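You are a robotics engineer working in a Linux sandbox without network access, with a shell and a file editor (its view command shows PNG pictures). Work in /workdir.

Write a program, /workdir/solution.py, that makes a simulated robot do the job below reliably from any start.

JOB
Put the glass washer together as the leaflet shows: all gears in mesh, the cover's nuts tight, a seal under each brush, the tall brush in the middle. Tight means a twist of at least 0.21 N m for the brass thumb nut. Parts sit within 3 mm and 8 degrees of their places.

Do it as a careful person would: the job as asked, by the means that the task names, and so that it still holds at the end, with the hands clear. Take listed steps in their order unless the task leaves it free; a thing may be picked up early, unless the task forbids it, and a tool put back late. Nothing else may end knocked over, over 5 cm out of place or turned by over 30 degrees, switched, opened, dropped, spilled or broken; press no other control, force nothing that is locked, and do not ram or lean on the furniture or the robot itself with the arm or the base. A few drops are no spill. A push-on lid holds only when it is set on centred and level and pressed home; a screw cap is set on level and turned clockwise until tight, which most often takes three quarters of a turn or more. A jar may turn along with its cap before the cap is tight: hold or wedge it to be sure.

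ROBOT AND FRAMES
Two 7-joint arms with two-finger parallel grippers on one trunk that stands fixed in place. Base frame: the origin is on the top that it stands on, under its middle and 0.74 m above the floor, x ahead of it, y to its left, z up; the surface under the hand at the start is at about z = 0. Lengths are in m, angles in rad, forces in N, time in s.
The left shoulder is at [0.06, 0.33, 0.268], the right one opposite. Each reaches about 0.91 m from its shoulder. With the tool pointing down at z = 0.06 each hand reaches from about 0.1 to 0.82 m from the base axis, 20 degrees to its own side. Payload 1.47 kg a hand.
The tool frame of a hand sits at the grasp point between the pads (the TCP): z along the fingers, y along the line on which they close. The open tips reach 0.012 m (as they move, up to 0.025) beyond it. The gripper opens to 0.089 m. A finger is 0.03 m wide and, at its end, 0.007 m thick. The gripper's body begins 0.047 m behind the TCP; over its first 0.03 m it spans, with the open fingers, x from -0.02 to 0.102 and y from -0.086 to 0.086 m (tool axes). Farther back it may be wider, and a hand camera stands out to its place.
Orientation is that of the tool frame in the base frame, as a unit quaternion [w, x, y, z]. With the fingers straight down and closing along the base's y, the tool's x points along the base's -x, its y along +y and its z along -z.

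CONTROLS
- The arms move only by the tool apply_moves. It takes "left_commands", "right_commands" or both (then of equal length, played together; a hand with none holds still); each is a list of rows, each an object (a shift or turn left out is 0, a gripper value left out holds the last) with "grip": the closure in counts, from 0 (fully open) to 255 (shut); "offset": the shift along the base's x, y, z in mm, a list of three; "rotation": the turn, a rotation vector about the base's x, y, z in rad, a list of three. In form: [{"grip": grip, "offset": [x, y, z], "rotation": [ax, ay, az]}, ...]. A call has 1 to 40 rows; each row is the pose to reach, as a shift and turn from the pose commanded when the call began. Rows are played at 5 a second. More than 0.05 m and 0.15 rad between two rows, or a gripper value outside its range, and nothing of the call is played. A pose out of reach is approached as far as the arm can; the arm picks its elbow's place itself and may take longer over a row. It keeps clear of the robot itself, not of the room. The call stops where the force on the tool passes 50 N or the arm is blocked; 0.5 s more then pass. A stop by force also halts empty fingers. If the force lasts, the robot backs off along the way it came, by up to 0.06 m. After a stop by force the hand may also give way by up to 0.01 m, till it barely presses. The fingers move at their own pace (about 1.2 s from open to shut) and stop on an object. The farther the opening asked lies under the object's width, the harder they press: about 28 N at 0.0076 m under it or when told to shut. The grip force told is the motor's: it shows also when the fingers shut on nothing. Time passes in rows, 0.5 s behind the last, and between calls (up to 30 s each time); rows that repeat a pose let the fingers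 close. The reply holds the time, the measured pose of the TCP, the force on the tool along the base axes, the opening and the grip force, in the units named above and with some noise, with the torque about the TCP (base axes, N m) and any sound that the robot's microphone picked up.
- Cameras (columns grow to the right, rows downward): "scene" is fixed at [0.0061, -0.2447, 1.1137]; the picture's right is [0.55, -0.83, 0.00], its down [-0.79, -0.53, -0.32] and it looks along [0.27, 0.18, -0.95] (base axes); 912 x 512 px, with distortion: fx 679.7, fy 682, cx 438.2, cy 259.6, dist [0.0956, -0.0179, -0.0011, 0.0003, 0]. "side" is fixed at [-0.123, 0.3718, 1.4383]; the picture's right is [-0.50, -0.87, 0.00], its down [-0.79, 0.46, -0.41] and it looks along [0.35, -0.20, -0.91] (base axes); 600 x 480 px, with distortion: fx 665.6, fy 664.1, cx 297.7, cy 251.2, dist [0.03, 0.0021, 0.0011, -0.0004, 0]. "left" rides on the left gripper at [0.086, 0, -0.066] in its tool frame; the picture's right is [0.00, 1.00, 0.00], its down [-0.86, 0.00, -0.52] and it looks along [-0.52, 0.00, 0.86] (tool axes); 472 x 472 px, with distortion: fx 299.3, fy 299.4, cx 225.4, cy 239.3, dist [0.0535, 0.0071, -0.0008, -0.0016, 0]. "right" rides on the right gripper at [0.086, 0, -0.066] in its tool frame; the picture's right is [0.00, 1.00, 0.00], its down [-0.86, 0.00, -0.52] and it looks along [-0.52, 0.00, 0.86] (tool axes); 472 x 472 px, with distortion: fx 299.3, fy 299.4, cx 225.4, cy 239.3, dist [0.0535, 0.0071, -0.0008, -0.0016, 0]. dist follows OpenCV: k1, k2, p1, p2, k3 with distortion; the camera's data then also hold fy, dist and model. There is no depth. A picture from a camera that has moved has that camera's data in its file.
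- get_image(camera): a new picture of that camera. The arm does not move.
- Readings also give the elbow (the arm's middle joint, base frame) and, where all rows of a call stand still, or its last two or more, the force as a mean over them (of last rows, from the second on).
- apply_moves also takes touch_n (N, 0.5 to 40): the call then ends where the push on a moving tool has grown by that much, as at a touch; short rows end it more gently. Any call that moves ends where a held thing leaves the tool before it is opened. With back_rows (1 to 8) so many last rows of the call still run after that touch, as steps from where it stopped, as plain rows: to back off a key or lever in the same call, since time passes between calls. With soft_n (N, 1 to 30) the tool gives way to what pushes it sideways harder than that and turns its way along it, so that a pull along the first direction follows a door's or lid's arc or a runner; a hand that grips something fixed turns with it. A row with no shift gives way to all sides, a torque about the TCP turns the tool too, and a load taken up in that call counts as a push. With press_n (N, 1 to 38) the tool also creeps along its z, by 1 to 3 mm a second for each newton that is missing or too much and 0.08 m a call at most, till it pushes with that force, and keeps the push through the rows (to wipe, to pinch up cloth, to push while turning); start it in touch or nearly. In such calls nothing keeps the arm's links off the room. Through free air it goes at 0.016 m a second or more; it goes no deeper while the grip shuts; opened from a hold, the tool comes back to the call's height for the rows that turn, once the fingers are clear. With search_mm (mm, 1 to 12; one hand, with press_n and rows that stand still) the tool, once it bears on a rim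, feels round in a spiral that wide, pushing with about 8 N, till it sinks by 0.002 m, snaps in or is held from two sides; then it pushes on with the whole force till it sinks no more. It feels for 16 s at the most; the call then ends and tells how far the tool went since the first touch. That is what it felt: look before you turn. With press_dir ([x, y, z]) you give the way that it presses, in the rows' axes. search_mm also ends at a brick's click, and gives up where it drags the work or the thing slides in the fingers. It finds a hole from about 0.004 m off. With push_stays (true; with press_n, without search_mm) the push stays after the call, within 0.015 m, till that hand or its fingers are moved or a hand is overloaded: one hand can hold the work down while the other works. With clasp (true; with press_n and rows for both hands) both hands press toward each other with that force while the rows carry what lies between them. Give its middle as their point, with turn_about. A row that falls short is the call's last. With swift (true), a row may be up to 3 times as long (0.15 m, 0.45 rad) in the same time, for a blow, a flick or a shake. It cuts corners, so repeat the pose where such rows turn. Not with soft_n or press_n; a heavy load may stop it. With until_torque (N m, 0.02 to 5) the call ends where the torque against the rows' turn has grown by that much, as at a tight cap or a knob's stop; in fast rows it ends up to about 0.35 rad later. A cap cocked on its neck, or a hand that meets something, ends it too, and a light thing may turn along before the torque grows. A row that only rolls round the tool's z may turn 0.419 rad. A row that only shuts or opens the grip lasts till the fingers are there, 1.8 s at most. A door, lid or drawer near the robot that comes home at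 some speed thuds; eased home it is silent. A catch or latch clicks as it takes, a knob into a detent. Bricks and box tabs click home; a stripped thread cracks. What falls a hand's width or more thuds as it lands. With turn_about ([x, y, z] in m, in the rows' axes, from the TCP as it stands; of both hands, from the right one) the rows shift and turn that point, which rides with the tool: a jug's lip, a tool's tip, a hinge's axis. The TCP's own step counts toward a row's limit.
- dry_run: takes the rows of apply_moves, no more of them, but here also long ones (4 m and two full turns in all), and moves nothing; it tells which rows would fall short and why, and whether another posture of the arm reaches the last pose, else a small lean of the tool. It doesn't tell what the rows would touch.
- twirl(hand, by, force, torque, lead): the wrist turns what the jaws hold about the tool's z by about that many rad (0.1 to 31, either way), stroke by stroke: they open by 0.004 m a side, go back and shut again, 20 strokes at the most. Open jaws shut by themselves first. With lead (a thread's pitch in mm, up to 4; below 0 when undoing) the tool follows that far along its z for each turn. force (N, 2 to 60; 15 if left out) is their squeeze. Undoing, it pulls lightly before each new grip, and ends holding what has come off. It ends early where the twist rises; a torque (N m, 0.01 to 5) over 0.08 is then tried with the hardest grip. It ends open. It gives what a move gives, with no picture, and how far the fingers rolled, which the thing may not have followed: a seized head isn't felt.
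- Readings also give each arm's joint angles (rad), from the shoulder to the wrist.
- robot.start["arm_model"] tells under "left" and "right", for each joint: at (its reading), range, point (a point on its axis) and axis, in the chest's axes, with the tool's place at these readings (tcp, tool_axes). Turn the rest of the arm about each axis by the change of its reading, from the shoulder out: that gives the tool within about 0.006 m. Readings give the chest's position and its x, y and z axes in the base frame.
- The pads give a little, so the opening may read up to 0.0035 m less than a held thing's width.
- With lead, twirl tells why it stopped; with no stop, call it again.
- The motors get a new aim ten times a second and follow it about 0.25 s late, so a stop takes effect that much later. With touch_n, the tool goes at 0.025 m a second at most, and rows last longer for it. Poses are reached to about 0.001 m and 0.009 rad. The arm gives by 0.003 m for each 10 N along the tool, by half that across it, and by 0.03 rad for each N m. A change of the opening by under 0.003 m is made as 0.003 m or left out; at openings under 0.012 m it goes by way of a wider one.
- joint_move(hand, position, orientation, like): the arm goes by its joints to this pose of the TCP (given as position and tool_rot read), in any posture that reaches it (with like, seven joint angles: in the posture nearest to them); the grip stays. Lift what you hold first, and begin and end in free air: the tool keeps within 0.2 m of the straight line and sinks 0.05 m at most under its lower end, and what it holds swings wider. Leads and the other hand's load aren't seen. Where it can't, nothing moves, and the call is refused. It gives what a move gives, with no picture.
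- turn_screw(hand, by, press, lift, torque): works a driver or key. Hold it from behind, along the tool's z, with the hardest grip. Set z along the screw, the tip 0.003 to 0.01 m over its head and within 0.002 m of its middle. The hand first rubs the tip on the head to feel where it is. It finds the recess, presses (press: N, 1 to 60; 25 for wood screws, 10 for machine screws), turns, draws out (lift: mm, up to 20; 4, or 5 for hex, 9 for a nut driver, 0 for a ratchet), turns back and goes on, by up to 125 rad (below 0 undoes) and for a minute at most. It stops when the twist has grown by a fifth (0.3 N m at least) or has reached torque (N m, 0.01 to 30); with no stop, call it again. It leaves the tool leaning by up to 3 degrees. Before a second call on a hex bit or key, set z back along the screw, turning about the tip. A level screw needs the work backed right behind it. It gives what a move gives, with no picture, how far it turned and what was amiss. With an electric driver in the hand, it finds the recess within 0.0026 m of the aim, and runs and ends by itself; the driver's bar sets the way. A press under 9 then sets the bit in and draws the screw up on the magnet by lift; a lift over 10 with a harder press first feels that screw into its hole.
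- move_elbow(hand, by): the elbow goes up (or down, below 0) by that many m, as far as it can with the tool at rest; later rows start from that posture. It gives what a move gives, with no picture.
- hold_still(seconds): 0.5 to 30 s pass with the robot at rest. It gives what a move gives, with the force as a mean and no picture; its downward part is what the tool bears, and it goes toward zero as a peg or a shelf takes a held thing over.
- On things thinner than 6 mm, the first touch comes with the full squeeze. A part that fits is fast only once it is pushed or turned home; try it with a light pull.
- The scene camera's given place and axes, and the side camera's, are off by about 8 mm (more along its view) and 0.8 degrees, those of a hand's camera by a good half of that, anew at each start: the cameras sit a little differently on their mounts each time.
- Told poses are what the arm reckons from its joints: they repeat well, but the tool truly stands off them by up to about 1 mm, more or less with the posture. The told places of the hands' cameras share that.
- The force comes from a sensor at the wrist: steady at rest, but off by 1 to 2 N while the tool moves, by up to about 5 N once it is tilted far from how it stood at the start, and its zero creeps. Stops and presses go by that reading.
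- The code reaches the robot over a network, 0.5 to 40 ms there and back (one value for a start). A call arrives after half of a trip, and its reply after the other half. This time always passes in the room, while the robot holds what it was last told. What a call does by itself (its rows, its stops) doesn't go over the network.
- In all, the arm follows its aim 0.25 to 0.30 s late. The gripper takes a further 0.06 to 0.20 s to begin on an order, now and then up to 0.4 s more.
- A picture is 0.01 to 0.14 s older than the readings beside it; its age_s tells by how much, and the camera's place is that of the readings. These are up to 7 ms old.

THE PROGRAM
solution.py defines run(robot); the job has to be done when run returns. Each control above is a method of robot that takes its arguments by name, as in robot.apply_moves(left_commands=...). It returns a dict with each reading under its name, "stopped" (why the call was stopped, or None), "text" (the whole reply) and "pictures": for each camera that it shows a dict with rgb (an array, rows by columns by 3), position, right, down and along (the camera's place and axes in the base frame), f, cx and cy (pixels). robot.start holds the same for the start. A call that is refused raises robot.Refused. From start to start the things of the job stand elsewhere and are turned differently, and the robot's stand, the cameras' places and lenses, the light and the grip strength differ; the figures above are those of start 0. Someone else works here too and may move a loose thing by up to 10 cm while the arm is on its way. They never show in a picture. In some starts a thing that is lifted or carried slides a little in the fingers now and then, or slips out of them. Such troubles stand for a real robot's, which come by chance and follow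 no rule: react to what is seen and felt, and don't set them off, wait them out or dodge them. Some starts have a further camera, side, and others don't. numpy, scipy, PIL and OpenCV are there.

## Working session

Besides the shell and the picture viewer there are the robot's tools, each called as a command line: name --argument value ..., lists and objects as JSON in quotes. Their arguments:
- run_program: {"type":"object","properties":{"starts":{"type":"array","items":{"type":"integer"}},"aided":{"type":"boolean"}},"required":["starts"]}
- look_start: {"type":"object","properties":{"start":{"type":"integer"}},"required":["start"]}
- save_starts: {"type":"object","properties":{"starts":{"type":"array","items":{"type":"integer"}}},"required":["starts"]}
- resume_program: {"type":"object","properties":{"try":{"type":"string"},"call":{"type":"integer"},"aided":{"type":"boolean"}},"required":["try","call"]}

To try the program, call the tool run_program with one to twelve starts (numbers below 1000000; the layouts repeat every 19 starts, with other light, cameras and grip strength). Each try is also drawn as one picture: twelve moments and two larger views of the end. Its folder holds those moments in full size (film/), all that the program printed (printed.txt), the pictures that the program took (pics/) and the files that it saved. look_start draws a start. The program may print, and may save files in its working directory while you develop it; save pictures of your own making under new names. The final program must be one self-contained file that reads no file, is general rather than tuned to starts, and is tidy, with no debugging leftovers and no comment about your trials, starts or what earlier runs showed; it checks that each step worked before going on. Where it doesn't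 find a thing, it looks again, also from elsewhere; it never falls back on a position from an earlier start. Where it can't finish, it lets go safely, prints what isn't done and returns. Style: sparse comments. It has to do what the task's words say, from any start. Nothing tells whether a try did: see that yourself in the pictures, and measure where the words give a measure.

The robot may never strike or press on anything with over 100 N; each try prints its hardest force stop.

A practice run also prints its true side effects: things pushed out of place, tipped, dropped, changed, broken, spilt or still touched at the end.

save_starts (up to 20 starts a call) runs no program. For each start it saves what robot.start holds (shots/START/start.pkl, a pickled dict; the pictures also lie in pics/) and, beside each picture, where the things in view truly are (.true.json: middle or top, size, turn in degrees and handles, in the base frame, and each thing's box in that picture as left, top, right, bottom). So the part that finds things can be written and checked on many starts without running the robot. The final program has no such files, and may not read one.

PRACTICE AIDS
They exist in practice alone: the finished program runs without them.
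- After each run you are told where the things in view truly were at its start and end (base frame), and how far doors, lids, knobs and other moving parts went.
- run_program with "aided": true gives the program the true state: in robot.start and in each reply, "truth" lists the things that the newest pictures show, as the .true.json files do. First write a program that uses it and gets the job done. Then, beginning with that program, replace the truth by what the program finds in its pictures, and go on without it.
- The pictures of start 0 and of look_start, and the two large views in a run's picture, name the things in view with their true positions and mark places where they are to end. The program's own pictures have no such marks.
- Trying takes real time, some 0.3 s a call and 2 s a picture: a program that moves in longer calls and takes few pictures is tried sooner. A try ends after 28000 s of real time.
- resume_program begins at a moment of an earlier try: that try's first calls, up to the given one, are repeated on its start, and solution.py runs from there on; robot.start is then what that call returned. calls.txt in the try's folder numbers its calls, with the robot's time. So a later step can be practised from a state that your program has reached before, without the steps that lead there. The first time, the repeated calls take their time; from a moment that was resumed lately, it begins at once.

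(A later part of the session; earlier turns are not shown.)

```bash
cd /workdir && cat src/f_job.py
```

```text
# ---------------------------------------------------------------- the job

TIGHT = 0.21          # N m
SEATED = 2.4          # how far off its height a nut or seal may be felt
FLAT, FORK = 8, 16.5  # openings that cover a shaft's tip, and that straddle it
HEADINGS = np.arange(-180, 180, 5)
MOST_LEAN = 58
LIFT = 70


@dataclass(eq=False)
class Seat:
    """A place on the base, with the heights that a part's underside passes on its way there."""
    kind: Kind
    spot: tuple
    hover: float
    entry: float
    rest: float
    home: float
    part: Part = None
    failed: bool = False

    @property
    def pose(self):
        return upright(*self.spot, self.home)


def leaflet(base):
    """The seats in the order of assembly."""
    deck, boss = RIM + PLATE, RIM + BOSS
    corners = sorted((p for p in PINS if any(p)), key=lambda p: carry(base.pose, (*p, 0))[1])
    low, high = deck + SEAL.height, boss + SEAL.height
    return ([Seat(PINION, DRIVE_PIN, 105, DRIVE_PIN_TOP, FLOOR, FLOOR)]
            + [Seat(GEAR, p, 110, PIN_TOP, FLOOR, FLOOR) for p in PINS]
            + [Seat(COVER, (0, 0), 155, SHAFT_TOP, RIM, RIM)]
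            + [Seat(NUT, p, 115, STUD_TOP, STUD_TOP - 8.5, deck + 1.3) for p in STUDS]
            + [Seat(SEAL, p, 165, SHAFT_TOP, SHAFT_TOP - 3.5, deck if any(p) else boss) for p in PINS]
            + [Seat(SHORT_BRUSH, p, 170, SHAFT_TOP, low, low) for p in corners]
            + [Seat(TALL_BRUSH, (0, 0), low + SHORT_BRUSH.height + 15, SHAFT_TOP, high, high)])


def grasp_pose(kind, heading, lean, aside=0):
    """The tool's pose in the frame of a part."""
    tool, slant = tool_pose((0, 0, 0), heading, lean), np.sin(np.radians(lean))
    tip = fingertip(kind.width)
    on_axis = tool[:3, :3] @ (aside - 14 * slant, 0, tip - min(kind.height - kind.hold, 30) / 2)
    tool[:3, 3] = -on_axis[0], -on_axis[1], kind.hold + 14 * abs(slant) - tip * tool[2, 2]
    return tool


class Job:
    def __init__(self, robot):
        self.bench = Bench()
        self.arms = [Arm(robot, name, self.bench) for name in ('left', 'right')]
        self.busy = None
        self.base_poses = {}  # as each arm reckons it
        self.to_do = []

    def run(self):
        for step, arm in product((self.duck, self.park), self.arms):
            self.persist(step, arm)
        self.persist(self.get_bearings)
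        self.to_do = leaflet(self.bench.base)
        while self.to_do:
            self.persist(self.fit, self.to_do[0])
            self.to_do.pop(0)

    def persist(self, step, *arguments):
        for attempt in range(7):
            try:
                if attempt and self.to_do:
                    self.recover()
                return step(*arguments)
            except Trouble as trouble:
                print(f'Setback: {trouble}')
        raise Trouble('too many setbacks')

    def fit(self, seat):
        if seat.kind is NUT and not seat.part:
            self.adopt(seat)
        if not seat.part:
            self.put_on(seat)
        if seat.kind is NUT:
            self.tighten(seat)
        if seat.kind is SEAL:
            self.push_home(seat)

    # ---- getting about

    def duck(self, arm):
        """Takes the hand down from under the shelf, and the elbow in."""
        goal = spun(arm.aim, -10 * arm.side * arm.joints[6])
        goal[:3, 3] = np.clip(goal[:3, 3], (330, -370, 215), (430, 370, 215))
        free = np.arange(7) != 2
        arm.swing(arm.solve(arm.joints[None] * np.where(free, 1, .5), goal[None], 12, free)[0][0], goal)

    def park(self, arm):
        y = max(330, arm.side * self.bench.base.position[1] + 340) if self.bench.base else 330
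        arm.travel(tool_pose((390, arm.side * min(y, self.bench.extent(arm.side) - 130), 230), 0))

    def use(self, arm):
        if self.busy not in (None, arm):
            self.park(self.busy)
        self.busy = arm
        if arm in self.base_poses:
            self.bench.base.pose = self.base_poses[arm]
        return arm

    def nearer_arm(self, position):
        return self.arms[int(position[1] < 0)]

    def easiest(self, arm, tools, discs, rise=0, without=None):
        """The cheapest of some tool poses: its cost and index."""
        tools = np.array(tools)
        costs = self.bench.crowding(tools, discs, 7, without) + self.bench.snagging(tools)
        short = [group[costs[group].argmin()] for group in np.array_split(np.arange(len(tools)), min(len(tools), 12))]
        costs = costs[short] + arm.postures(tools[short], [rise])[1]
        return costs.min(), short[costs.argmin()]

    # ---- looking

    def overview(self, y, x=360, lean=25):
        arm = self.use(self.nearer_arm((x, y)))
        arm.travel(tool_pose((x, y, 275 + lean), 0, lean), WIDE)
        return arm.look()

    def first_look(self, arm):
        views = [arm.look(), self.overview(320 * arm.side), self.overview(110 * arm.side, 340, 15)]
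        arm.mount = rough_mount(views)
        for view in views:
            view.mount = arm.mount
        return views[1:]

    def get_bearings(self):
        bench = self.bench
        views = [view for arm in self.arms for view in self.first_look(arm)]
        bench.trays = find_trays(views)
        if not bench.trays:
            raise Trouble('the trays are not in sight')
        found = find(BASE, views, [], 0)
        for x in (280, 420):
            found = found or find(BASE, [self.overview(y, x, 10) for y in (-160, -40, 40, 160)], [], 0)
        if not found:
            raise Trouble('the base is not in sight')
        bench.base, self.base_poses = found[0], {}
        close_views = [view for arm in self.arms[::-1] for view in self.circle_base(self.use(arm))]
        skew = wrap(sum(arm.side * azimuth(pose[:, 0]) for arm, pose in self.base_poses.items()))
        if abs(skew) > 2 or apart(*self.base_poses.values()) > 6:
            raise Trouble('the two cameras disagree about the base')
        self.base_poses = {arm: spun(pose, -arm.side * skew / 2) for arm, pose in self.base_poses.items()}
        for view in views:
            view.mount = self.nearer_arm(view.tool[:3, 3]).mount
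        self.survey(views + close_views)
        covers = [part for part in bench.loose if part.kind is COVER]
        if not covers:
            raise Trouble('the cover is not in sight')
        bench.mark_leaflet(covers[0])

    def circle_base(self, arm):
        base, views = self.bench.base, []
        for turned, lean, gap in ((130, 0, WIDE), (45, 20, 70), (-45, 20, 50), (-130, 0, 30)):
            heading = azimuth(base.position - arm.shoulder) + turned
            arm.travel(tool_pose(base.position + 220 * UP - 15 * toward(heading), heading, lean), gap)
            views.append(arm.look())
            base.pose, share = measure(views[-1], base, [], 8)
            if share < .5:
                raise Trouble('the base is not where it was')
        ends = carry(base.pose, np.multiply((*DRIVE_PIN, DRIVE_PIN_TOP), [(1, 1, 1), (-1, -1, 1)]))
        glints = sum(sample(cv2.dilate(cv2.morphologyEx(view.channels['glint'], cv2.MORPH_TOPHAT, np.ones((15, 15))),
                                       np.ones((7, 7))), view.project(ends)) for view in views)
        base.pose = spun(base.pose, 180 * glints.argmax())
        arm.mount, base.pose = calibrate(views, base)
        self.base_poses[arm] = base.pose
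        for view in views:
            view.mount = arm.mount
        return views

    def take_stock(self, views):
        """Strikes off the loose parts that are gone, and looks for those that are missing."""
        bench = self.bench
        for part in list(bench.loose):
            others = [other for other in bench.parts() if other is not part]
            _, share, shown = sighting(part, views[-1:], [views[-1].layers(others)], others, 4)
            if shown > .9 and share < .45:
                bench.loose.remove(part)
        levels = [(kind, TRAY_TOP - 1) for kind in LOOSE_KINDS]
        if self.to_do:
            levels += [(SEAL, PERCH)] + [(kind, bench.landmark()[1]) for kind in (GEAR, PINION, NUT, SEAL)]
        for kind, z in levels:
            if bench.missing(kind):
                found = find(kind, views, bench.parts(), z, bench.support, .64 if self.to_do else .52)
                bench.loose += list(filter(bench.credible, found))[:bench.missing(kind)]

    def survey(self, views=(), near=None):
        """Looks from more and more places, till all parts are found."""
        bench, views = self.bench, list(views)
        across = np.linspace(bench.extent(1) - 190, 190 - bench.extent(-1), 6)
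        stations = [(y, x, lean) for x, lean in ((290, 0), (360, 25), (470, 25)) for y in across]
        if near is not None:
            stations.sort(key=lambda s: np.hypot(s[0] - near[1], s[1] + 4 * s[2] - 90 - near[0]))
        if views:
            self.take_stock(views)
        for station in stations:
            if views and not any(map(bench.missing, LOOSE_KINDS)):
                break
            views.append(self.overview(*station))
            self.take_stock(views[-3:])
        bench.doubted = []
        return views

    def track_washer(self):
        """Finds the washer again if it has been moved."""
        bench = self.bench
        x, y, _ = bench.base.position
        for aside in (0, -100, 100):
            view, (landmark, _) = self.overview(y + aside, x + 20, 10), bench.landmark()
            if measure(view, landmark, bench.parts(), 1.5)[1] > .55:
                return
            for found in find(landmark.kind, [view], bench.loose, landmark.position[2]):
                change = spun(found.pose, 180 * (found.pose[:, 0] @ landmark.pose[:, 0] < 0)) @ inverse(landmark.pose)
                self.base_poses = {arm: change @ pose for arm, pose in self.base_poses.items()}
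                return

    def inspect(self, view, part):
        """Corrects a part's pose from close by; tells whether it is a nut that lies upside down."""
        bench = self.bench
        pose = find_again(view, part, bench.parts())
        if pose is None:
            bench.doubted.append(part.pose)
            raise Trouble(f'the {part.kind.name} is not where it was seen')
        if part.kind in (SHORT_BRUSH, TALL_BRUSH):
            bench.pegs.append(upright(*pose[:3, 3]))
        place = find_upturned(view, at_height(pose, bench.support(pose)), bench.parts()) if part.kind is NUT else None
        part.pose = pose if place is None else place
        return place is not None

    def sight_seat(self, view, seat, load):
        """Where a seat is; a bare shaft has some play in the cover."""
        bench, place = self.bench, self.bench.base.pose @ seat.pose
        others = [part for part in bench.assembly() if part.kind is not GEAR or apart(part.pose, place) > 9]
        others += bench.loose + [Part(load.kind, view.tool @ load.pose)]
        if seat.kind in (PINION, GEAR, NUT, SEAL) and measure(view, bench.landmark()[0], others, 1.5)[1] < .45:
            raise Trouble('the washer is not where it was')
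        if seat.kind is SEAL:
            pose, share = measure(view, Part(SHAFT, at_height(place, 0)), others, 2)
            if share > .5 and apart(pose, place) < 2.2:
                return at_height(pose, seat.home)
        return place

    # ---- handling

    def plan_grasp(self, arm, part, seat):
        """The cost of the best way to take a part to a seat, and the tool's pose on the part."""
        kind, plans = part.kind, []
        discs, goal = hand_discs(kind.opening), self.bench.base.pose @ seat.pose
        headings = {PINION: HEADINGS[::9] + 22.5, COVER: HEADINGS[::18]}.get(kind, HEADINGS)
        ways = [(0, 0), (-15, 0), (15, 0), (-30, 0), (30, 0), (40, 0)]
        if kind is SEAL and part.position[2] > RIM:
            ways[1:1] = (0, -7), (0, 7)
        for lean, aside in ways:
            penalty = abs(lean) / (8 if kind.tall else 1) + abs(aside)
            if plans and min(plans)[0] < penalty + 2:
                break
            there, best = self.easiest(arm, [part.pose @ grasp_pose(kind, h, lean, aside) for h in headings], discs,
                                       max(seat.hover + TRAY_TOP - part.position[2], LIFT), part)
            here, _ = self.easiest(arm, [goal @ grasp_pose(kind, h, lean) for h in HEADINGS],
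                                   hand_discs(kind.width + 8), seat.hover - seat.home, part)
            plans.append((there + here + penalty, headings[best], lean, aside))
        cost, *way = min(plans)
        return cost, grasp_pose(kind, *way)

    def plan_rescue(self, arm, part):
        """The same for a fallen part, which is to be stood up."""
        kind, plans = part.kind, [(np.inf, None)]
        tips = box((-15, 15), (-kind.opening / 2, kind.opening / 2), [fingertip(kind.width)])
        ground = max(part.points[:, 2].min(), TRAY_TOP) + .5
        deeper = upright(0, 0, -10 * (tilt_of(part.pose) > 50 and not kind.tall))
        for lean in range(-125, 126, 10):
            aside = 28 * np.sin(np.radians(lean)) * (tilt_of(part.pose) > 140)
            tools = [part.pose @ deeper @ grasp_pose(kind, heading, lean, aside) for heading in HEADINGS]
            tools = [raised(tool, max(ground - carry(tool, tips)[:, 2].min(), 0))
                     for tool in tools if abs(tool[2, 1]) < .15 and -32 < lean_of(tool) < MOST_LEAN]
            if tools:
                cost, best = self.easiest(arm, tools, hand_discs(kind.opening), LIFT, part)
                cost += abs(lean) / 8 + 15 * (not kind.least_lean <= lean <= MOST_LEAN)
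                plans.append((cost, inverse(part.pose) @ tools[best]))
        return min(plans, key=lambda plan: plan[0])

    def choose(self, seat, parts, most):
        """The hold and the arm for the part that is easiest to take, and that part; None if all are hemmed in."""
        options = []
        for across, part in product((1, -1), sorted(parts, key=lambda p: p.position[1])):
            if all(cost > (8 if across > 0 else 35) for cost, *_ in options):
                arm = self.nearer_arm(across * part.position)
                options.append((*self.plan_grasp(arm, part, seat), arm, part))
        cost, *choice = min(options, key=lambda option: option[0])
        return choice if cost < most else None

    def fetch(self, seat):
        """Takes up a part for the seat, after standing elsewhere what is in the way."""
        for most in (50, 50, 80):
            standing = [part for part in self.bench.loose if part.standing]
            parts = [part for part in standing if part.kind is seat.kind]
            if not parts:
                raise Trouble(f'no {seat.kind.name} stands ready')
            strays = list(filter(self.bench.on_washer, parts))
            choice = (strays and self.choose(seat, strays, most)) or self.choose(seat, parts, most)
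            if choice:
                return self.take(*choice)
            near = [part for part in standing if part not in parts and apart(part.pose, parts[0].pose) < 170]
            nearest = sorted((part for part in near if part.kind.tall),
                             key=lambda part: apart(part.pose, parts[0].pose) - part.kind.height / 2)[:1]
            choice = nearest and self.choose(next(s for s in self.to_do if s.kind is nearest[0].kind), nearest, 50)
            if choice:
                self.take(*choice)
                self.let_go()
                self.bench.snags = []
        self.bench.loose.remove(parts[0])
        raise Trouble(f'no {seat.kind.name} is within reach')

    def take(self, hold, arm, part):
        bench, kind = self.bench, part.kind

        def grasp():
            return part.pose @ hold

        def check_reached(above):
            if arm.pose[2, 3] > grasp()[2, 3] + above + 2.5:
                raise Trouble(f'the hand met something at the {kind.name}')

        above = kind.height - kind.hold + 30
        bench.snags.append(grasp())  # till the fingers are round the part
        self.use(arm).travel(raised(grasp(), above), kind.opening, above, step=6, touch_n=6)
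        check_reached(above + 2)
        bench.loose.remove(part)
        upturned = part.standing and self.inspect(arm.look(), part)
        arm.settle(raised(grasp(), above - 5), (0, 0, 20))
        arm.lower(grasp()[2, 3], 5, 5)
        check_reached(0)
        bench.snags.pop()
        self.lift(arm, part)
        if upturned:
            self.turn_over()
            raise Trouble('the nut lay upside down')
        return arm

    def lift(self, arm, part):
        for gap in (20, 21, 18, 21, 18) if part.kind is SEAL else (0,):
            if part.kind is SEAL and arm.gap < 19:
                arm.grip(SEAL.opening)
            if arm.squeeze < 1.2:
                arm.grip(gap)
        if abs(arm.gap - part.kind.width) > 7.5 or arm.squeeze < 1.2:
            raise Trouble(f'the fingers missed the {part.kind.name}')
        arm.load = Part(part.kind, inverse(arm.pose) @ part.pose)
        arm.load.pose[1, 3] = 0
        arm.rise(LIFT, step=12)

    def check_load(self, arm, view):
        pose, share = find_held(view, arm.load)
        if share < .5:
            raise Trouble(f'the {arm.load.kind.name} is not in the hand as it should be')
        arm.load.pose = pose

    def insert(self, arm, seat):
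        """Brings the load down on its pin, stud or shaft till it rests; gives its pose at home."""
        kind, place = seat.kind, self.bench.base.pose @ seat.pose

        def goal(spin, z):
            return at_height(spun(place, spin), z) @ inverse(arm.load.pose)

        def press():
            beyond = 0 if kind is SEAL else 7  # a seal would tip between the pads
            return arm.lower(goal(spin, seat.rest - beyond)[2, 3], 11) - goal(spin, 0)[2, 3]

        spins = (0, 180) if kind is COVER else HEADINGS
        spin = spins[self.easiest(arm, [goal(s, seat.home) for s in spins], hand_discs(arm.gap + 8),
                                  seat.hover - seat.home)[1]]
        arm.travel(goal(spin, seat.hover), dip=seat.hover - seat.home)
        for _ in range(3):
            view = arm.look()
            self.check_load(arm, view)
            place = self.sight_seat(view, seat, arm.load)
            arm.settle(goal(spin, seat.entry + 7), arm.load.position)
            z = press()
            if z > seat.entry - 4.5 and kind is not SEAL:
                arm.feel_for_hole()
                z = press()
            for wiggle in (7, -14):
                if kind is GEAR and seat.rest + 6 < z < seat.rest + 18:
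                    arm.line(spun(raised(arm.aim, 2), wiggle))
                    z = press()
            if seat.rest - 4 < z < seat.rest + kind.play:
                return spun(place, spin)
            arm.rise(seat.hover - z, step=10)
        raise Trouble(f'the {kind.name} does not go on')

    def put_on(self, seat):
        arm, kind = self.fetch(seat), seat.kind
        place = self.insert(arm, seat)
        arm.load = None
        arm.grip(kind.width + 8)
        self.tick_off(seat, inverse(self.bench.base.pose) @ place)
        arm.rise(max(kind.height, seat.entry - seat.rest + 7) - kind.hold + 10, step=15)

    def reach_over(self, seat, gap):
        """Brings a hand over a nut or seal; gives the height at which its fingertips would have that home."""
        arm, top = self.busy, seat.kind.height + fingertip(gap)
        over = at_height(self.bench.base.pose @ seat.part.pose, seat.entry + top + 3)
        if apart(arm.aim, over) < 4 and arm.aim[2, 2] < -.997 and arm.aim[2, 3] > seat.rest + top:
            arm.settle(tool_pose(over[:3, 3], heading_of(arm.aim)), (0, 0, 20))
        else:
            tools = [tool_pose(over[:3, 3], heading) for heading in HEADINGS]
            lows = [at_height(tool, seat.home + top) for tool in tools]
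            _, best, arm = min(((*self.easiest(one, lows, hand_discs(36), 60), one) for one in self.arms),
                               key=lambda option: option[0] - 3 * (option[2] is self.busy))
            self.use(arm).travel(tools[best], dip=seat.entry - seat.home)
        arm.grip(gap)
        return arm, seat.home + top

    def tick_off(self, seat, pose):
        seat.part = Part(seat.kind, pose)
        self.bench.fitted.append(seat.part)

    def strike_off(self, seat):
        self.bench.fitted.remove(seat.part)
        seat.part, seat.failed = None, True

    def adopt(self, seat):
        """Leaves a nut that fell onto its stud there, as the thread may have caught."""
        place = self.bench.base.pose @ seat.pose
        nuts = [part for part in self.bench.loose if part.kind is NUT and apart(part.pose, place) < 10]
        if nuts and not seat.failed:
            self.bench.loose.remove(nuts[0])
            self.tick_off(seat, seat.pose)

    def check_height(self, seat, excess):
        if excess < -SEATED:
            self.strike_off(seat)
            raise Trouble(f'the {seat.kind.name} is not on its seat')
        return excess

    def push_home(self, seat):
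        """Presses a seal level and flush with the shaft's tip, then slides it down with forked fingers."""
        arm, home = self.reach_over(seat, FLAT)
        over, at_rest, flush = arm.aim, arm.wrench, seat.entry + fingertip(FLAT)
        for force, drag in ((14, 2.5), (14, 5), (18, 7), (22, 7)):
            arm.bear_down(flush + 1, force, 3, at_rest)
            if arm.pose[2, 3] < flush + 5:
                break
            # A cocked seal comes level when its top is drawn toward the high side.
            arm.line(frame(drag * toward(azimuth((arm.wrench - at_rest)[3:]) + 90)) @ arm.aim, 2)
            arm.rise(over[2, 3] - arm.aim[2, 3], step=10)
            arm.line(over)
        arm.bear_down(flush + 1, 34, 3, at_rest)
        felt = (arm.wrench - at_rest)[2] > 2.5
        arm.line(over, 10)
        arm.grip(FORK)
        arm.bear_down(home + 1, 36, 10, at_rest)
        arm.rise(-2.5)
        excess = arm.pose[2, 3] - home
        arm.line(over, 15, gap=FORK + 6)
        if not felt and not seal_shows(arm.look(), raised(self.bench.base.pose @ seat.part.pose, excess)):
            self.strike_off(seat)
            raise Trouble('the seal fell off its shaft')
        if self.check_height(seat, excess) > SEATED:
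            raise Trouble('the seal does not go home')

    def stroke(self, arm, lowest):
        """How far the hand may roll to either side of where it is."""
        ends = []
        for way in (1, -1):
            joints, costs = arm.joints[None], []
            for angle in range(0, 131, 10):
                tool = spun(arm.aim, way * angle)
                joints = arm.solve(joints, tool[None], 2)[0]
                crowding = self.bench.crowding(at_height(tool, lowest)[None], hand_discs(36), 5)
                costs.append(arm.strain(joints)[0] + crowding[0])
            ends.append(way * 10 * (np.cumprod(np.array(costs) < costs[0] + 3).sum() - 1))
        return ends

    def screw_down(self, arm, lowest):
        """Turns the nut between the fingers clockwise, stroke by stroke; tells whether it got tight."""
        def roll(by, sink=0, **options):
            shares = np.linspace(0, 1, int(abs(by) / 22) + 2)[1:]
            return arm.follow([raised(spun(arm.aim, by * s), -sink * s) for s in shares], **options)

        middle = heading_of(arm.aim)
        first, last = self.stroke(arm, lowest)
        for _ in range(25):
            roll(first - wrap(heading_of(arm.aim) - middle))
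            at_rest = arm.wrench[5]
            arm.grip(0)
            if abs(arm.gap - NUT.width) > 3.5:
                raise Trouble('the fingers missed the nut')
            if roll(last - first, min(THREAD * (first - last) / 360, arm.aim[2, 3] - lowest), until_torque=.15):
                for twist in at_rest + TIGHT * np.linspace(1.45, 1.15, 20):  # weak fingers slip before the most
                    if roll(-3, until_torque=max(twist + .03 - arm.wrench[5], .08)) or arm.wrench[5] > twist:
                        roll(-2.5)  # a stopped hand springs back
                        return True
            arm.grip(NUT.width + 8)
        return False

    def feel_nut(self, seat):
        """How far above home a nut is."""
        arm, home = self.reach_over(seat, FORK)
        excess = arm.lower(home - 5, 4, 5) - home
        arm.rise(4)
        return self.check_height(seat, excess)

    def tighten(self, seat):
        excess = self.feel_nut(seat)
        arm, lowest = self.busy, seat.home + NUT.hold + fingertip(NUT.width)
        arm.grip(NUT.width + 8)
        arm.lower(lowest + excess, 5, 5)
        tight = self.screw_down(arm, lowest)
        arm.grip(NUT.width + 8)
        arm.rise(25, step=15)
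        if self.feel_nut(seat) > SEATED or not tight:
            raise Trouble('the nut does not get tight')
        arm.rise(16)

    # ---- setbacks

    def plan_release(self, arm, lean, next_hold):
        """The tool's pose for putting the load on a tray."""
        bench, load, hold = self.bench, arm.load, inverse(arm.load.pose)
        tool = tool_pose(hold[:3, 3], heading_of(hold), lean)
        points = carry(tool, load.points)
        tool[:3, 3] -= *(points.min(0) + points.max(0))[:2] / 2, points[:, 2].min()
        place, spins = bench.cover_place, (0, 180)
        if load.kind is not COVER:
            place, spins = bench.free_place(upright(380, arm.side * 250)), HEADINGS[::2]
        tools = np.array([spun(place, spin) @ tool for spin in spins])
        costs = [bench.crowding(poses, discs, 14) + arm.postures(poses, [100])[1]
                 for poses, discs in ((tools, arm.discs()), (tools @ load.pose @ next_hold, hand_discs(arm.gap + 10)))]
        return tools[sum(costs).argmin()]

    def set_down(self, arm):
        """Puts the load on a tray, upright or else ready for a better hold; with no way there, straight down."""
        kind, hold = arm.load.kind, inverse(arm.load.pose)
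        lean = np.clip(lean_of(hold), kind.least_lean - 3, MOST_LEAN)
        if lean != lean_of(hold):
            hold = grasp_pose(kind, heading_of(hold) + 180 * (lean > 0), kind.least_lean)
            lean = lean_of(arm.pose) if kind.tall else lean
        for share in (1, .6, .2):
            tool = self.plan_release(arm, share * lean, hold)
            with suppress(Refusal):
                arm.travel(raised(tool, 40), dip=40, step=6, touch_n=6)
                break
        arm.lower(tool[2, 3] - 10, 5)
        self.bench.loose.append(Part(kind, at_height(arm.aim, tool[2, 3]) @ arm.load.pose))

    def let_go(self):
        arm = self.busy
        if arm.load:
            self.set_down(arm)
        arm.load = None
        if arm.squeeze > .8:
            arm.grip(min(arm.gap + 10, WIDE))
        arm.head_for(raised(arm.aim, np.clip(210 - arm.aim[2, 3], 15, 110)), 20)

    def stand_up(self, part, most):
        """Puts a fallen part on a tray, as upright as one hold allows; tells whether it was within reach."""
        arm, plans = self.nearer_arm(self.bench.cover_place[:3, 3] if part.kind is COVER else part.position), []
        for penalty, form in ((0, part.kind), (15, BY_THE_BULK.get(part.kind, part.kind))):
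            part.kind = form
            cost, hold = self.plan_rescue(arm, part)
            plans.append((cost + penalty, hold, form))
        cost, hold, part.kind = min(plans, key=lambda plan: plan[0])
        if cost < most:
            self.take(hold, arm, part)
            self.let_go()
        return cost < most

    def turn_over(self):
        """Rights the nut that is held upside down, by two quarter turns on a tray."""
        self.let_go()
        nut = self.bench.loose[-1]
        nut.pose = nut.pose @ frame(NUT.height * UP, turn([np.pi, 0, 0]))
        for _ in range(2):
            self.stand_up(self.bench.loose[-1], 80)

    def recover(self):
        bench, kind, near = self.bench, self.to_do[0].kind, self.busy.pose[:3, 3]
        self.let_go()
        self.track_washer()
        for _ in range(4):
            bench.loose = [part for part in bench.loose if part.standing and part.kind in LOOSE_KINDS]
            views = self.survey(near=near)
            part = bench.missing(kind) and find_fallen(kind, views, bench.parts(), bench.landing_heights())
            if not part:
                return
            can_wait = any(other.kind is kind for other in bench.loose) and not bench.on_washer(part)
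            bench.loose.append(part)
            if part.standing or not self.stand_up(part, 45 if can_wait else 80):
                return
            near = bench.loose.pop().position

    def stand_clear(self):
        if self.busy:
            self.let_go()
            self.park(self.busy)


def run(robot):
    job = Job(robot)
    try:
        job.run()
    except Trouble:
        print('Not done:', ', '.join(seat.kind.name for seat in job.to_do) or 'any of the assembly')
    try:
        job.stand_clear()
    except Trouble as trouble:
        print(f'The hands are not clear: {trouble}')
```

```bash
cd /workdir && cat src/e_arm.py && cat dev/mock.py && cat dev/build.py
```

```text
# ---------------------------------------------------------------- the arms

WIDE = 88.9


class Arm:
    def __init__(self, robot, name, bench):
        self.robot, self.name, self.bench = robot, name, bench
        self.side = 1 if name == 'left' else -1
        model = {key: np.array(value) for key, value in robot.start['arm_model'][name].items()}
        chest = frame(1000 * np.array(robot.start['chest position']), np.array(robot.start['chest axes']).T)
        self.axes = model['axis'] @ chest[:3, :3].T
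        self.pivots = carry(chest, 1000 * model['point'])
        self.home = chest @ frame(1000 * model['tcp'], model['tool_axes'].T)
        self.home_joints, self.limits = model['at'], model['range'].T
        self.shoulder = self.pivots[0]
        self.mount = MOUNT
        self.load = None  # posed in the tool frame
        self.barred = []  # postures in which the arm met something
        self.read(robot.start)
        self.aim = self.pose

    def read(self, reply):
        def value(key):
            return np.array(reply[f'{self.name}_{key}'])

        self.pose = frame(1000 * value('position'), Rotation.from_quat(np.roll(value('tool_rot'), -1)).as_matrix())
        self.gap, self.joints = 1000 * float(value('finger_gap')), value('joint angles')
        self.wrench, self.squeeze = np.r_[value('contact_force'), value('ft_torque')], value('grip_force')

    def chain(self, joints):
        """Tool poses, joint axes and pivots for rows of joint angles."""
        link, axes, pivots = np.tile(np.eye(4), (len(joints), 1, 1)), [], []
        for axis, pivot, angles in zip(self.axes, self.pivots, (joints - self.home_joints).T):
            axes.append(link[:, :3, :3] @ axis)
            pivots.append(link[:, :3, :3] @ pivot + link[:, :3, 3])
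            link[:, :3, :3] = link[:, :3, :3] @ Rotation.from_rotvec(np.outer(angles, axis)).as_matrix()
            link[:, :3, 3] = pivots[-1] - link[:, :3, :3] @ pivot
        return link @ self.home, np.stack(axes, 1), np.stack(pivots, 1)

    def solve(self, joints, goals, rounds, free=1):
        """Follows the goals with the least change of the joints; also gives what is left and the last Jacobian."""
        for _ in range(rounds):
            tools, axes, pivots = self.chain(joints)
            turns = Rotation.from_matrix(goals[:, :3, :3] @ tools[:, :3, :3].transpose(0, 2, 1)).as_rotvec()
            error = np.c_[(goals - tools)[:, :3, 3] / 300, turns]
            slopes = np.dstack([np.cross(axes, tools[:, None, :3, 3] - pivots) / 300, axes]).transpose(0, 2, 1) * free
            back = slopes.transpose(0, 2, 1)
            step = (back @ np.linalg.solve(slopes @ back + 1e-4 * np.eye(6), error[..., None]))[..., 0]
            joints = joints + step / np.maximum(abs(step).max(1, keepdims=True) / .3, 1)
        return joints, 300 * length(error), slopes

    def margin(self, joints):
        return np.minimum(joints - self.limits[0], self.limits[1] - joints).min(1)

    def strain(self, joints):
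        """A cost for each posture, for leaving the room, stretching or nearing a joint's end."""
        tools, axes, pivots = self.chain(joints)
        elbow, wrist = pivots[:, 3], pivots[:, 5]
        forearm = axes[:, 4] * np.sign(((elbow - wrist) * axes[:, 4]).sum(1, keepdims=True))
        balls = [(elbow - 55 * axes[:, 3], 58), (elbow + 15 * axes[:, 3], 58),
                 (wrist - 52 * axes[:, 5], 62), (wrist + 80 * forearm - 35 * axes[:, 5], 58),
                 *[(wrist + d * forearm, r) for d, r in ((0, 55), (60, 64), (120, 74), (180, 76), (240, 70))],
                 *[(tools[:, :3] @ (x, 0, z, 1), r) for x, z, r in ((0, -235, 45), (0, -60, 90), (90, -66, 25))]]
        extents, cost = (self.bench.extent(1), self.bench.extent(-1)), 0
        for centre, radius in balls:
            x, y, z = centre.T
            ahead, above = x - NICHE_FRONT, z - NICHE_HEIGHT
            shelf = np.maximum(np.minimum(ahead, above), 0) - np.hypot(np.minimum(ahead, 0), np.minimum(above, 0))
            robot = np.maximum(105 - np.hypot(x - self.shoulder[0], y + self.shoulder[1]), 65 - np.hypot(x, y))
            room = np.max([shelf, y - extents[0], -y - extents[1]], 0)
            cost = np.maximum(cost, np.maximum(2.5 * (radius + room), radius + robot))
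        cameras = tools[:, :2] @ MOUNT[:, 3]
        cost = cost + np.maximum(185 - length(cameras - self.shoulder[:2] * (1, -1)), 0) / 2
        # Leaning far back with the wrist wound up, the arm would swing its elbow out by itself.
        cost = cost + 60 * np.maximum(-1 - joints[:, 1], 0) * np.maximum(joints[:, 6] ** 2 - 1.8, 0)
        for posture in self.barred:
            cost = cost + 25 * np.maximum(1 - length((joints - posture)[:, :6]) / .6, 0)
        return cost + 200 * np.maximum(.15 - self.margin(joints), 0) + 20 * np.maximum(1 - joints[:, 3], 0)

    def postures(self, goals, rises=()):
        """For each tool pose, the best way to hold the elbow for it and for rises from it, and its cost."""
        way = np.sign(self.axes[0, 2])
        outward = azimuth((goals[:, :3, 3] - 250 * goals[:, :3, 2] - self.shoulder).T)
        joints = np.tile([0, -.2, 0, 2.2, 0, 1.2, 0], (len(goals), 1))
        joints[:, 0] = way * np.radians(outward)
        joints[:, 6] = -way * np.radians(wrap(azimuth(goals[:, :3, 1].T) + 90 - outward))
        joints, _, _ = self.solve(joints, goals, 12, np.arange(7) != 2)
        count, goals, joints = len(goals), np.tile(goals, (2, 1, 1)), np.tile(joints, (2, 1))
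        swing, options = np.outer(np.repeat([1, -1], count), np.eye(7)[2]), []
        for step in range(13):
            joints, miss, slopes = self.solve(joints, goals, 3)
            reached = [(joints, miss)] + [self.solve(joints, raised(goals, rise), 4)[:2] for rise in rises]
            cost = np.max([self.strain(angles) + np.maximum(short - 1, 0) for angles, short in reached], 0)
            options += [np.c_[cost + .4 * step, joints].reshape(2, count, 8)]
            idle = np.linalg.svd(slopes)[2][:, -1]
            swing = idle * np.where((idle * swing).sum(1, keepdims=True) < 0, -1, 1)
            joints = joints + .22 * swing
        options = np.vstack(options)
        best = options[options[..., 0].argmin(0), np.arange(count)]
        return best[:, 1:], best[:, 0] + 15 * np.maximum(abs(best[:, 5]) - 1.4, 0) + best[:, 7] ** 2 / 3

    def discs(self):
        discs = hand_discs(self.gap)
        if self.load:
            ends = carry(self.load.pose, [(0, 0, 0), (0, 0, self.load.kind.height)])
            edge = self.load.points[:48:4]
            discs = np.vstack([discs, np.c_[ends, [self.load.kind.radius] * 2], np.c_[edge, np.zeros(len(edge))]])
        return discs

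    def route(self, goal, dip):
        """Postures to swing through: from above where the tool is to above the goal."""
        def hazard(stops):
            joints = np.vstack([np.linspace(a, b, max(22, int(14 * length(b - a)))) for a, b in zip(stops, stops[1:])])
            tools = self.chain(joints)[0]
            costs = self.strain(joints) + 2 * self.bench.crowding(tools, self.discs(), 14)
            effort = tools[:, 2, 3].mean() / 60 + len(stops) + 100 * max(stops[1:, 3].max() - 2.92, 0)
            return costs.max() - min(costs[0], present) + costs.mean() / 2 + effort

        present = self.strain(self.joints[None])[0]
        posture, awkward = self.postures(goal[None], (-dip, np.clip(240 - goal[2, 3], 0, 80)))
        if self.margin(self.solve(posture, raised(goal, -dip)[None], 4)[0])[0] < .02 or awkward[0] > 70:
            raise Refusal(f'the {self.name} arm cannot reach there')
        ends = np.vstack([self.joints, posture])
        heights = range(70, 390, 20)
        lifts = np.array([at_height(end, max(z, end[2, 3])) for z in heights for end in (self.pose, goal)])
        routes = list(self.solve(np.tile(ends, (len(heights), 1)), lifts, 7)[0].reshape(-1, 2, 7))
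        best = min(routes, key=hazard)
        if hazard(best) > 10:
            detours = [(stops, at_height(frame((x, 0, 0)) @ middle, max(z, 200, goal[2, 3])))
                       for stops, middle, z in zip(routes, self.chain(np.mean(routes, 1))[0], heights)
                       for x in (-120, -60, 0, 90)]
            vias = self.postures(np.array([pose for _, pose in detours]))[0]
            best = min([best] + [np.insert(stops, 1, via, 0) for (stops, _), via in zip(detours, vias)], key=hazard)
        return best, hazard(best)

    def joint_order(self, joints, pose):
        return {'hand': self.name, 'position': (pose[:3, 3] / 1000).tolist(), 'like': joints.tolist(),
                'orientation': np.roll(Rotation.from_matrix(pose[:3, :3]).as_quat(), 1).tolist()}

    def command(self, control, **arguments):
        """Runs a control; tells why it stopped early, if it did. A blocked arm goes back."""
        way_back = self.joint_order(self.joints, self.pose)
        try:
            reply = getattr(self.robot, control)(**arguments)
        except self.robot.Refused as refusal:
            raise Refusal(f'the {self.name} arm refused a move: {refusal}') from None
        self.read(reply)
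        stopped, short = reply['stopped'] or '', 'out of reach' in reply['text']
        if 'blocked' in stopped or short:
            self.barred.append(self.joints)
        if 'blocked' in stopped:
            with suppress(self.robot.Refused):
                self.read(self.robot.joint_move(**way_back))
        if stopped or short:
            self.aim = self.pose
        if 'blocked' in stopped or 'its limit' in stopped:
            raise Trouble(stopped)
        if short:
            raise Refusal(f'the {self.name} arm fell short')
        if self.load and (self.gap < self.load.kind.width - 9 or self.squeeze < .4):
            lost, self.load = self.load, None
            raise Trouble(f'the {lost.kind.name} slipped out of the hand')
        return stopped

    def follow(self, poses, gap=None, **options):
        """Plays poses as rows; tells whether they ended at a touch."""
        rows = [{'offset': (pose - self.aim)[:3, 3].tolist(), 'rotation': turn_between(self.aim, pose).tolist()}
                for pose in poses]
        if gap is not None:
            rows[0]['grip'] = float(np.clip(255 * (1 - gap / WIDE), 0, 255))
        stopped = self.command('apply_moves', **{f'{self.name}_commands': rows}, **options)
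        if 'left the tool' in stopped:  # also told when a light hold merely eases
            nearest = np.argmin([length((pose - self.pose)[:3, 3]) + 50 * length(turn_between(self.pose, pose))
                                 for pose in poses])
            return self.follow(poses[nearest:], gap, **options)
        if not stopped:
            self.aim = poses[-1]
        return bool(stopped)

    def line(self, goal, step=35, **options):
        shift, swing = (goal - self.aim)[:3, 3], turn_between(self.aim, goal)
        count = min(int(max(length(shift) / step, length(swing) / .14)) + 1, 40)
        return self.follow([nudged(self.aim, np.r_[shift, 1000 * swing] * k / count) for k in range(1, count + 1)],
                           **options)

    def head_for(self, goal, step=35):
        """Goes in a straight line, as far as the arm can."""
        with suppress(Refusal):
            self.line(goal, step)

    def rise(self, by, **options):
        self.line(raised(self.aim, by), **options)

    def lower(self, z, force, step=3):
        """Goes straight down to a height or a touch; gives the height reached."""
        start = self.aim
        if self.line(at_height(start, z), step, touch_n=force):
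            self.aim = at_height(start, self.pose[2, 3])
        return self.pose[2, 3]

    def bear_down(self, z, force, step, at_rest):
        """Pushes down step by step to a height or a force, giving way sideways."""
        for _ in range(30):
            push = (self.wrench - at_rest)[:3]
            if self.pose[2, 3] < z or push[2] > force:
                return
            sink = min(.3 * (force + 6 - push[2]), step, self.pose[2, 3] - z + 1.5)
            self.line(frame(push * (.25, .25, 0) - sink * UP) @ self.aim, 3)

    def feel_for_hole(self):
        self.follow([self.aim] * 2, press_n=8, press_dir=[0, 0, -1], search_mm=4)
        self.aim = self.pose

    def grip(self, gap):
        self.follow([self.aim], gap)

    def swing(self, joints, goal, splits=2):
        """Goes to a posture by the joints; failing that in stages, and the last bit in a straight line."""
        try:
            stopped = self.command('joint_move', **self.joint_order(joints, goal))
        except Refusal:
            stopped = True
        if stopped and splits:
            halfway = (self.joints + joints) / 2
            self.swing(halfway, self.chain(halfway[None])[0][0], splits - 1)
            self.swing(joints, goal, splits - 1)
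        elif stopped:
            self.head_for(goal)
        else:
            self.aim = goal if length((goal - self.pose)[:3, 3]) < 3 else self.pose

    def climb(self, z):
        """Goes straight up, or else turned or shifted away from the rest of the robot."""
        for turned, ahead in ((0, 0), (-40 * np.sign(heading_of(self.aim)), 0), (0, 60)):
            self.head_for(frame((ahead, 0, 0)) @ spun(at_height(self.aim, z), turned))
            if self.pose[2, 3] > z - 6:
                return
        raise Trouble(f'the {self.name} hand cannot rise')

    def travel(self, goal, gap=None, dip=0, **descent):
        """Goes to a pose, in a posture from which the tool can sink by the dip."""
        stops, hazard = self.route(goal, dip)
        if hazard > 85:
            raise Refusal(f'the {self.name} arm has no clear way')
        tools = self.chain(stops)[0]
        tools[-1] = at_height(goal, max(tools[-1, 2, 3] - 1, goal[2, 3]))
        if tools[0, 2, 3] > self.pose[2, 3] + 3:
            self.climb(tools[0, 2, 3])
        for joints, tool in zip(stops[1:], tools[1:]):
            self.swing(joints, tool)
        if length((goal - self.aim)[:3, 3]) > .5 or (gap is not None and abs(gap - self.gap) > 3):
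            self.line(goal, gap=gap, **descent)

    def settle(self, goal, point):
        """Goes to a pose nearby, and trims the aim till a point that rides with the tool is where it should be."""
        self.line(goal, 15)
        for _ in range(2):
            error = (carry(goal, point) - carry(self.pose, point)) * (1, 1, 0)
            if length(error) < .75:
                break
            self.line(frame(error) @ self.aim)

    def look(self):
        self.command('hold_still', seconds=.5)
        picture = self.robot.get_image(camera=self.name)['pictures'][self.name]
        return View(picture, self.pose[:3, 3], self.gap, self.mount)
# kinematic dry test of the planner on all layouts, with perfect perception
from off import *
import off
WALL={6:-505,14:-510,3:-560,9:-560,7:-650}
class Robot:
    class Refused(Exception):pass
    def __init__(s,n):
        s.start=pickle.load(open(f'/workdir/shots/{n}/start.pkl','rb'));s.r=dict(s.start);s.n=0;s.ext=np.zeros(3);s.worst=(0,'')
    def bind(s,job): s.job=job;s.A={a.name:a for a in job.arms};s.cmd={a.name:a.chain(a.joints[None])[0][0] for a in job.arms}
    def visit(s,h,Q):
        a=s.A[h];T,ax,pv=a.chain(Q);e=np.vstack([pv[:,3]-55*ax[:,3],pv[:,3]+15*ax[:,3]]);s.n+=1
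        if s.n>2 and len(Q)>1:
            st=a.strain(Q).max()
            if st>s.worst[0]: s.worst=(round(st),h[0],s.job.to_do[0].kind.name if s.job.to_do else '-',T[a.strain(Q).argmax(),:3,3].round(),Q[a.strain(Q).argmax()].round(1))
            s.ext=np.maximum(s.ext,[e[:,1].max()+58,58-e[:,1].min(),0])
        s.r[h+'_position']=T[-1,:3,3]/1000;s.r[h+'_tool_rot']=np.roll(Rotation.from_matrix(T[-1,:3,:3]).as_quat(),1);s.r[h+'_joint angles']=Q[-1];s.r['stopped']=None
    def joint_move(s,hand,position,orientation,like):
        a=s.A[hand];G=frame(1000*np.array(position),Rotation.from_quat(np.roll(orientation,-1)).as_matrix());q,m,_=a.solve(np.array([like]),G[None],4)
        if m[0]>2: print('  unreachable',G[:3,3],m)
        s.visit(hand,np.linspace(a.joints,q[0],20));s.cmd[hand]=G;return s.r
    def apply_moves(s,**kw):
        h='left' if 'left_commands' in kw else 'right';a=s.A[h];q=a.joints[None];Q=[];assert len(kw[h+'_commands'])<=40
        for row in kw[h+'_commands']:
            G=nudged(s.cmd[h],np.r_[row['offset'],1000*np.array(row['rotation'])]);q=a.solve(q,G[None],3)[0];Q.append(q[0])
            if 'grip' in row:
                g=WIDE*(1-row['grip']/255);w=s.job.to_do[0].kind.width if s.job.to_do else 0;w=w*(abs(g-FORK)>.01)*(abs(g-FLAT)>.01);s.r[h+'_finger_gap']=max(g,w)/1000;s.r[h+'_grip_force']=20*(g<w)
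        short={11:7,25:7,36:14.8,4:5}.get(kw.get('touch_n'),0)
        if short and not (short==7 and s.job.to_do[0].kind is SEAL): G=raised(G,short);Q.append(a.solve(q,G[None],3)[0][0])
        s.cmd[h]=G;s.visit(h,np.array(Q));s.r['stopped']='touch' if short else None;s.r[h+'_ft_torque']=[0,0,.3*(0<length(row['rotation'])<.06)]
        if 'until_torque' in kw: s.r['stopped']='torque'
        return s.r
    def hold_still(s,seconds): return s.r
def layout(n):
    T=fulltruth(n);P=[p for p in T if p.kind is PINION][0];b=[p for p in T if p.kind is SHORT_BRUSH and p.position[0]>380][0];C=[p for p in T if p.kind is COVER][0]
    R=upright(*P.position[:2],0,azimuth(b.position-P.position)-azimuth([140,194.5]));L=spun(at_height(C.pose,0),90)
    T=[p for p in T if p.kind is not SEAL]+[Part(SEAL,R@upright(70,-17+55*k,5)) for k in range(5)]
    if n==4:T.append(Part(GEAR,upright(168,-445,5)))
    if n==14:T.append(Part(SHORT_BRUSH,upright(180,590,5)))
    return T,[(R@upright(15,93),np.array([165,145])),(L@upright(-40,0),np.array([165,145]))]
for n in (map(int,sys.argv[1:]) if len(sys.argv)>1 else range(19)):
    T,trays=layout(n);r=Robot(n);job=Job(r);r.bind(job);log=[];t=time.time()
    class V: pass
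    def look(a): v=V();v.tool=a.pose;v.mount=MOUNT.copy();v.channels={'glint':np.zeros((30,30),np.float32)};v.project=lambda X:X[:,:2];return v
    Arm.bear_down=lambda a,z,f,s,r:(a.line(at_height(a.aim,z+1.5 if f==36 else z-1)),setattr(a,"wrench",a.wrench+9));Arm.look=look;off.rough_mount=lambda v:MOUNT.copy();off.calibrate=lambda v,b=None:(MOUNT.copy(),b and b.pose);off.find_trays=lambda v:trays
    off.find=lambda k,v,o,*a:[p for p in T if p.kind is k];off.measure=lambda v,p,*a:(p.pose,1);off.measure_held=lambda v,l,*g:(l.pose,1)
    def wrapm(o,name,f):
        g=getattr(o,name)
        def w(*a):
            x=g(*a);m=f(x,*a)
            if m:log.append(m)
            return x
        setattr(o,name,w)
    pg={}
    wrapm(job,'plan_grasp',lambda x,a,p,s:pg.update({(a,p):x[0]}))
    wrapm(job,"choose",lambda x,s,P,m:'HEMMED' if not x else ('%s%s(%d,%d)h%d/%d:%.0f'%(x[1].name[0],s.kind.name[:2].upper(),*x[2].position[:2],heading_of(x[2].pose@x[0]),round(lean_of(x[0])),pg[x[1],x[2]])) if (abs(lean_of(x[0]))>1 and s.kind.height<50) or pg[x[1],x[2]]>9+6*(s.kind is PINION) else '')
    wrapm(job,'stroke',lambda x,a,l:'' if x==[130,-130] and abs(a.joints[2])<.3 else 'st%d..%d'%tuple(x)+'%s(%d,%d)h%d,q%.1f'%(a.name[0],*a.pose[:2,3],heading_of(a.pose),a.joints[2]))
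    for a in job.arms: wrapm(a,'route',lambda x,*g:'!%.0f%s'%(x[1],'v'*(len(x[0])>2)) if x[1]>14 else '')
    try: job.run();job.stand_clear()
    except Trouble as e: log.append('FAIL '+str(e))
    print(n,r.worst[:3] if r.worst[0]>3 and r.worst[2]!='-' else '',' '.join(log),flush=True)
import glob,sys
files=sorted(glob.glob('/workdir/src/[a-y]_*.py'))+([] if 'final' in sys.argv else ['/workdir/src/z_debug.py'])+[a for a in sys.argv[1:] if a.endswith('.py')]
s=''.join(open(f).read() for f in files);compile(s,'solution.py','exec');open('/workdir/solution.py','w').write(s);print(len(s.splitlines()),'lines')
```

```bash
cd /workdir && python dev/build.py final && wc solution.py && awk 'length>120' solution.py | head; (python -m pyflakes solution.py 2>&1 | head); cd dev && OMP_NUM_THREADS=1 timeout 400 python mock.py 7 | cut -c1-400
```

```text
1780 lines
 1780 10550 86232 solution.py
python3.13: No module named pyflakes
7  !15v !61v !14v rNU(514,-257)h-50/0:10 st130..0r(491,50)h49,q-0.6 rSE(448,-343)h57/15:18 !16v
```

```bash
cd /workdir/dev && cat off.py | head -30
```

```text
# offline helpers: loads src into this namespace
import glob,json,pickle,sys,time
for f in sorted(glob.glob('/workdir/src/[a-y]_*.py')): exec(compile(open(f).read(),f,'exec'))
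np.set_printoptions(precision=2,suppress=True,linewidth=190)
LOGS={int(f.split('start')[1].split('/')[0]):f for f in sorted(glob.glob('/workdir/runs/00[89]_start*/log.pkl'))}
def load(f,tag=None,h=None,mount=MOUNT):
    out=[]
    for t,hh,p,r in pickle.load(open(f,'rb')):
        if (tag is None or t in tag.split()) and h in(None,hh):
            v=View(p,1000*np.array(r[hh+'_position']),1000*r[hh+'_finger_gap'],mount);v.tag=t;v.hand=hh;out.append(v)
    return out
NAMES={'glass washer base':BASE,'gear cover':COVER,'orange drive pinion':PINION,'white brush gear':GEAR,'shaft seal':SEAL,'short brush':SHORT_BRUSH}
def truth(s):
    D={}
    for f in glob.glob(f'/workdir/shots/{s%19}/pics/*.true.json'):
        j=json.load(open(f)); j=j['things'] if isinstance(j,dict) else j
        for t in j:
            c=np.array(t['centre'])*1000;k=NAMES[t['name']]
            D[tuple(c.round())]=Part(k,upright(c[0],c[1],0 if k is BASE else 5*(c[2]-k.height/2>2.5),t['yaw']))
    return list(D.values())
def tw(M):
    D=inverse(MOUNT)@M;return np.r_[D[:3,3],1000*turn_between(np.eye(4),D)]
def overlay(v,parts,S=2,crop=None,hand=True,text=''):
    im=cv2.resize(np.clip(v.rgb[:,:,::-1],0,255).astype(np.uint8),None,fx=S,fy=S,interpolation=cv2.INTER_CUBIC)
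    L=v.layers(parts)
    for pcs,pose in [(p.kind.pieces,p.pose) for p in parts]+hand*[(finger_pieces(v.gap),v.tool)]:
        z=pose[2,3]
        for pc,X,p,n in v.outlines(pcs,inverse(v.camera)@pose,z,L):
            l=z+pc.level;free=(sample(L,p+2*n,np.inf)<l-.05)&(sample(L,p-1.5*n,np.inf)<l+.05)
            for q in p[free]: cv2.circle(im,tuple(int(a) for a in (q+.5)*S),int(S>3),(255,0,255) if pc.contrast else (255,255,0),-1)
```

```bash
cd /workdir/dev && mkdir -p /tmp/old && sed 's#/workdir/src/#/workdir/src_v10/#' off.py > /tmp/old/off.py && cp mock.py /tmp/old/ && cd /tmp/old && OMP_NUM_THREADS=1 timeout 400 python mock.py 7 | cut -c1-400
```

```text
7  !14v !61v !14v rNU(514,-257)h-50/0:10 st130..0r(491,50)h49,q-0.6 rSE(448,-343)h57/15:18 !16v
```

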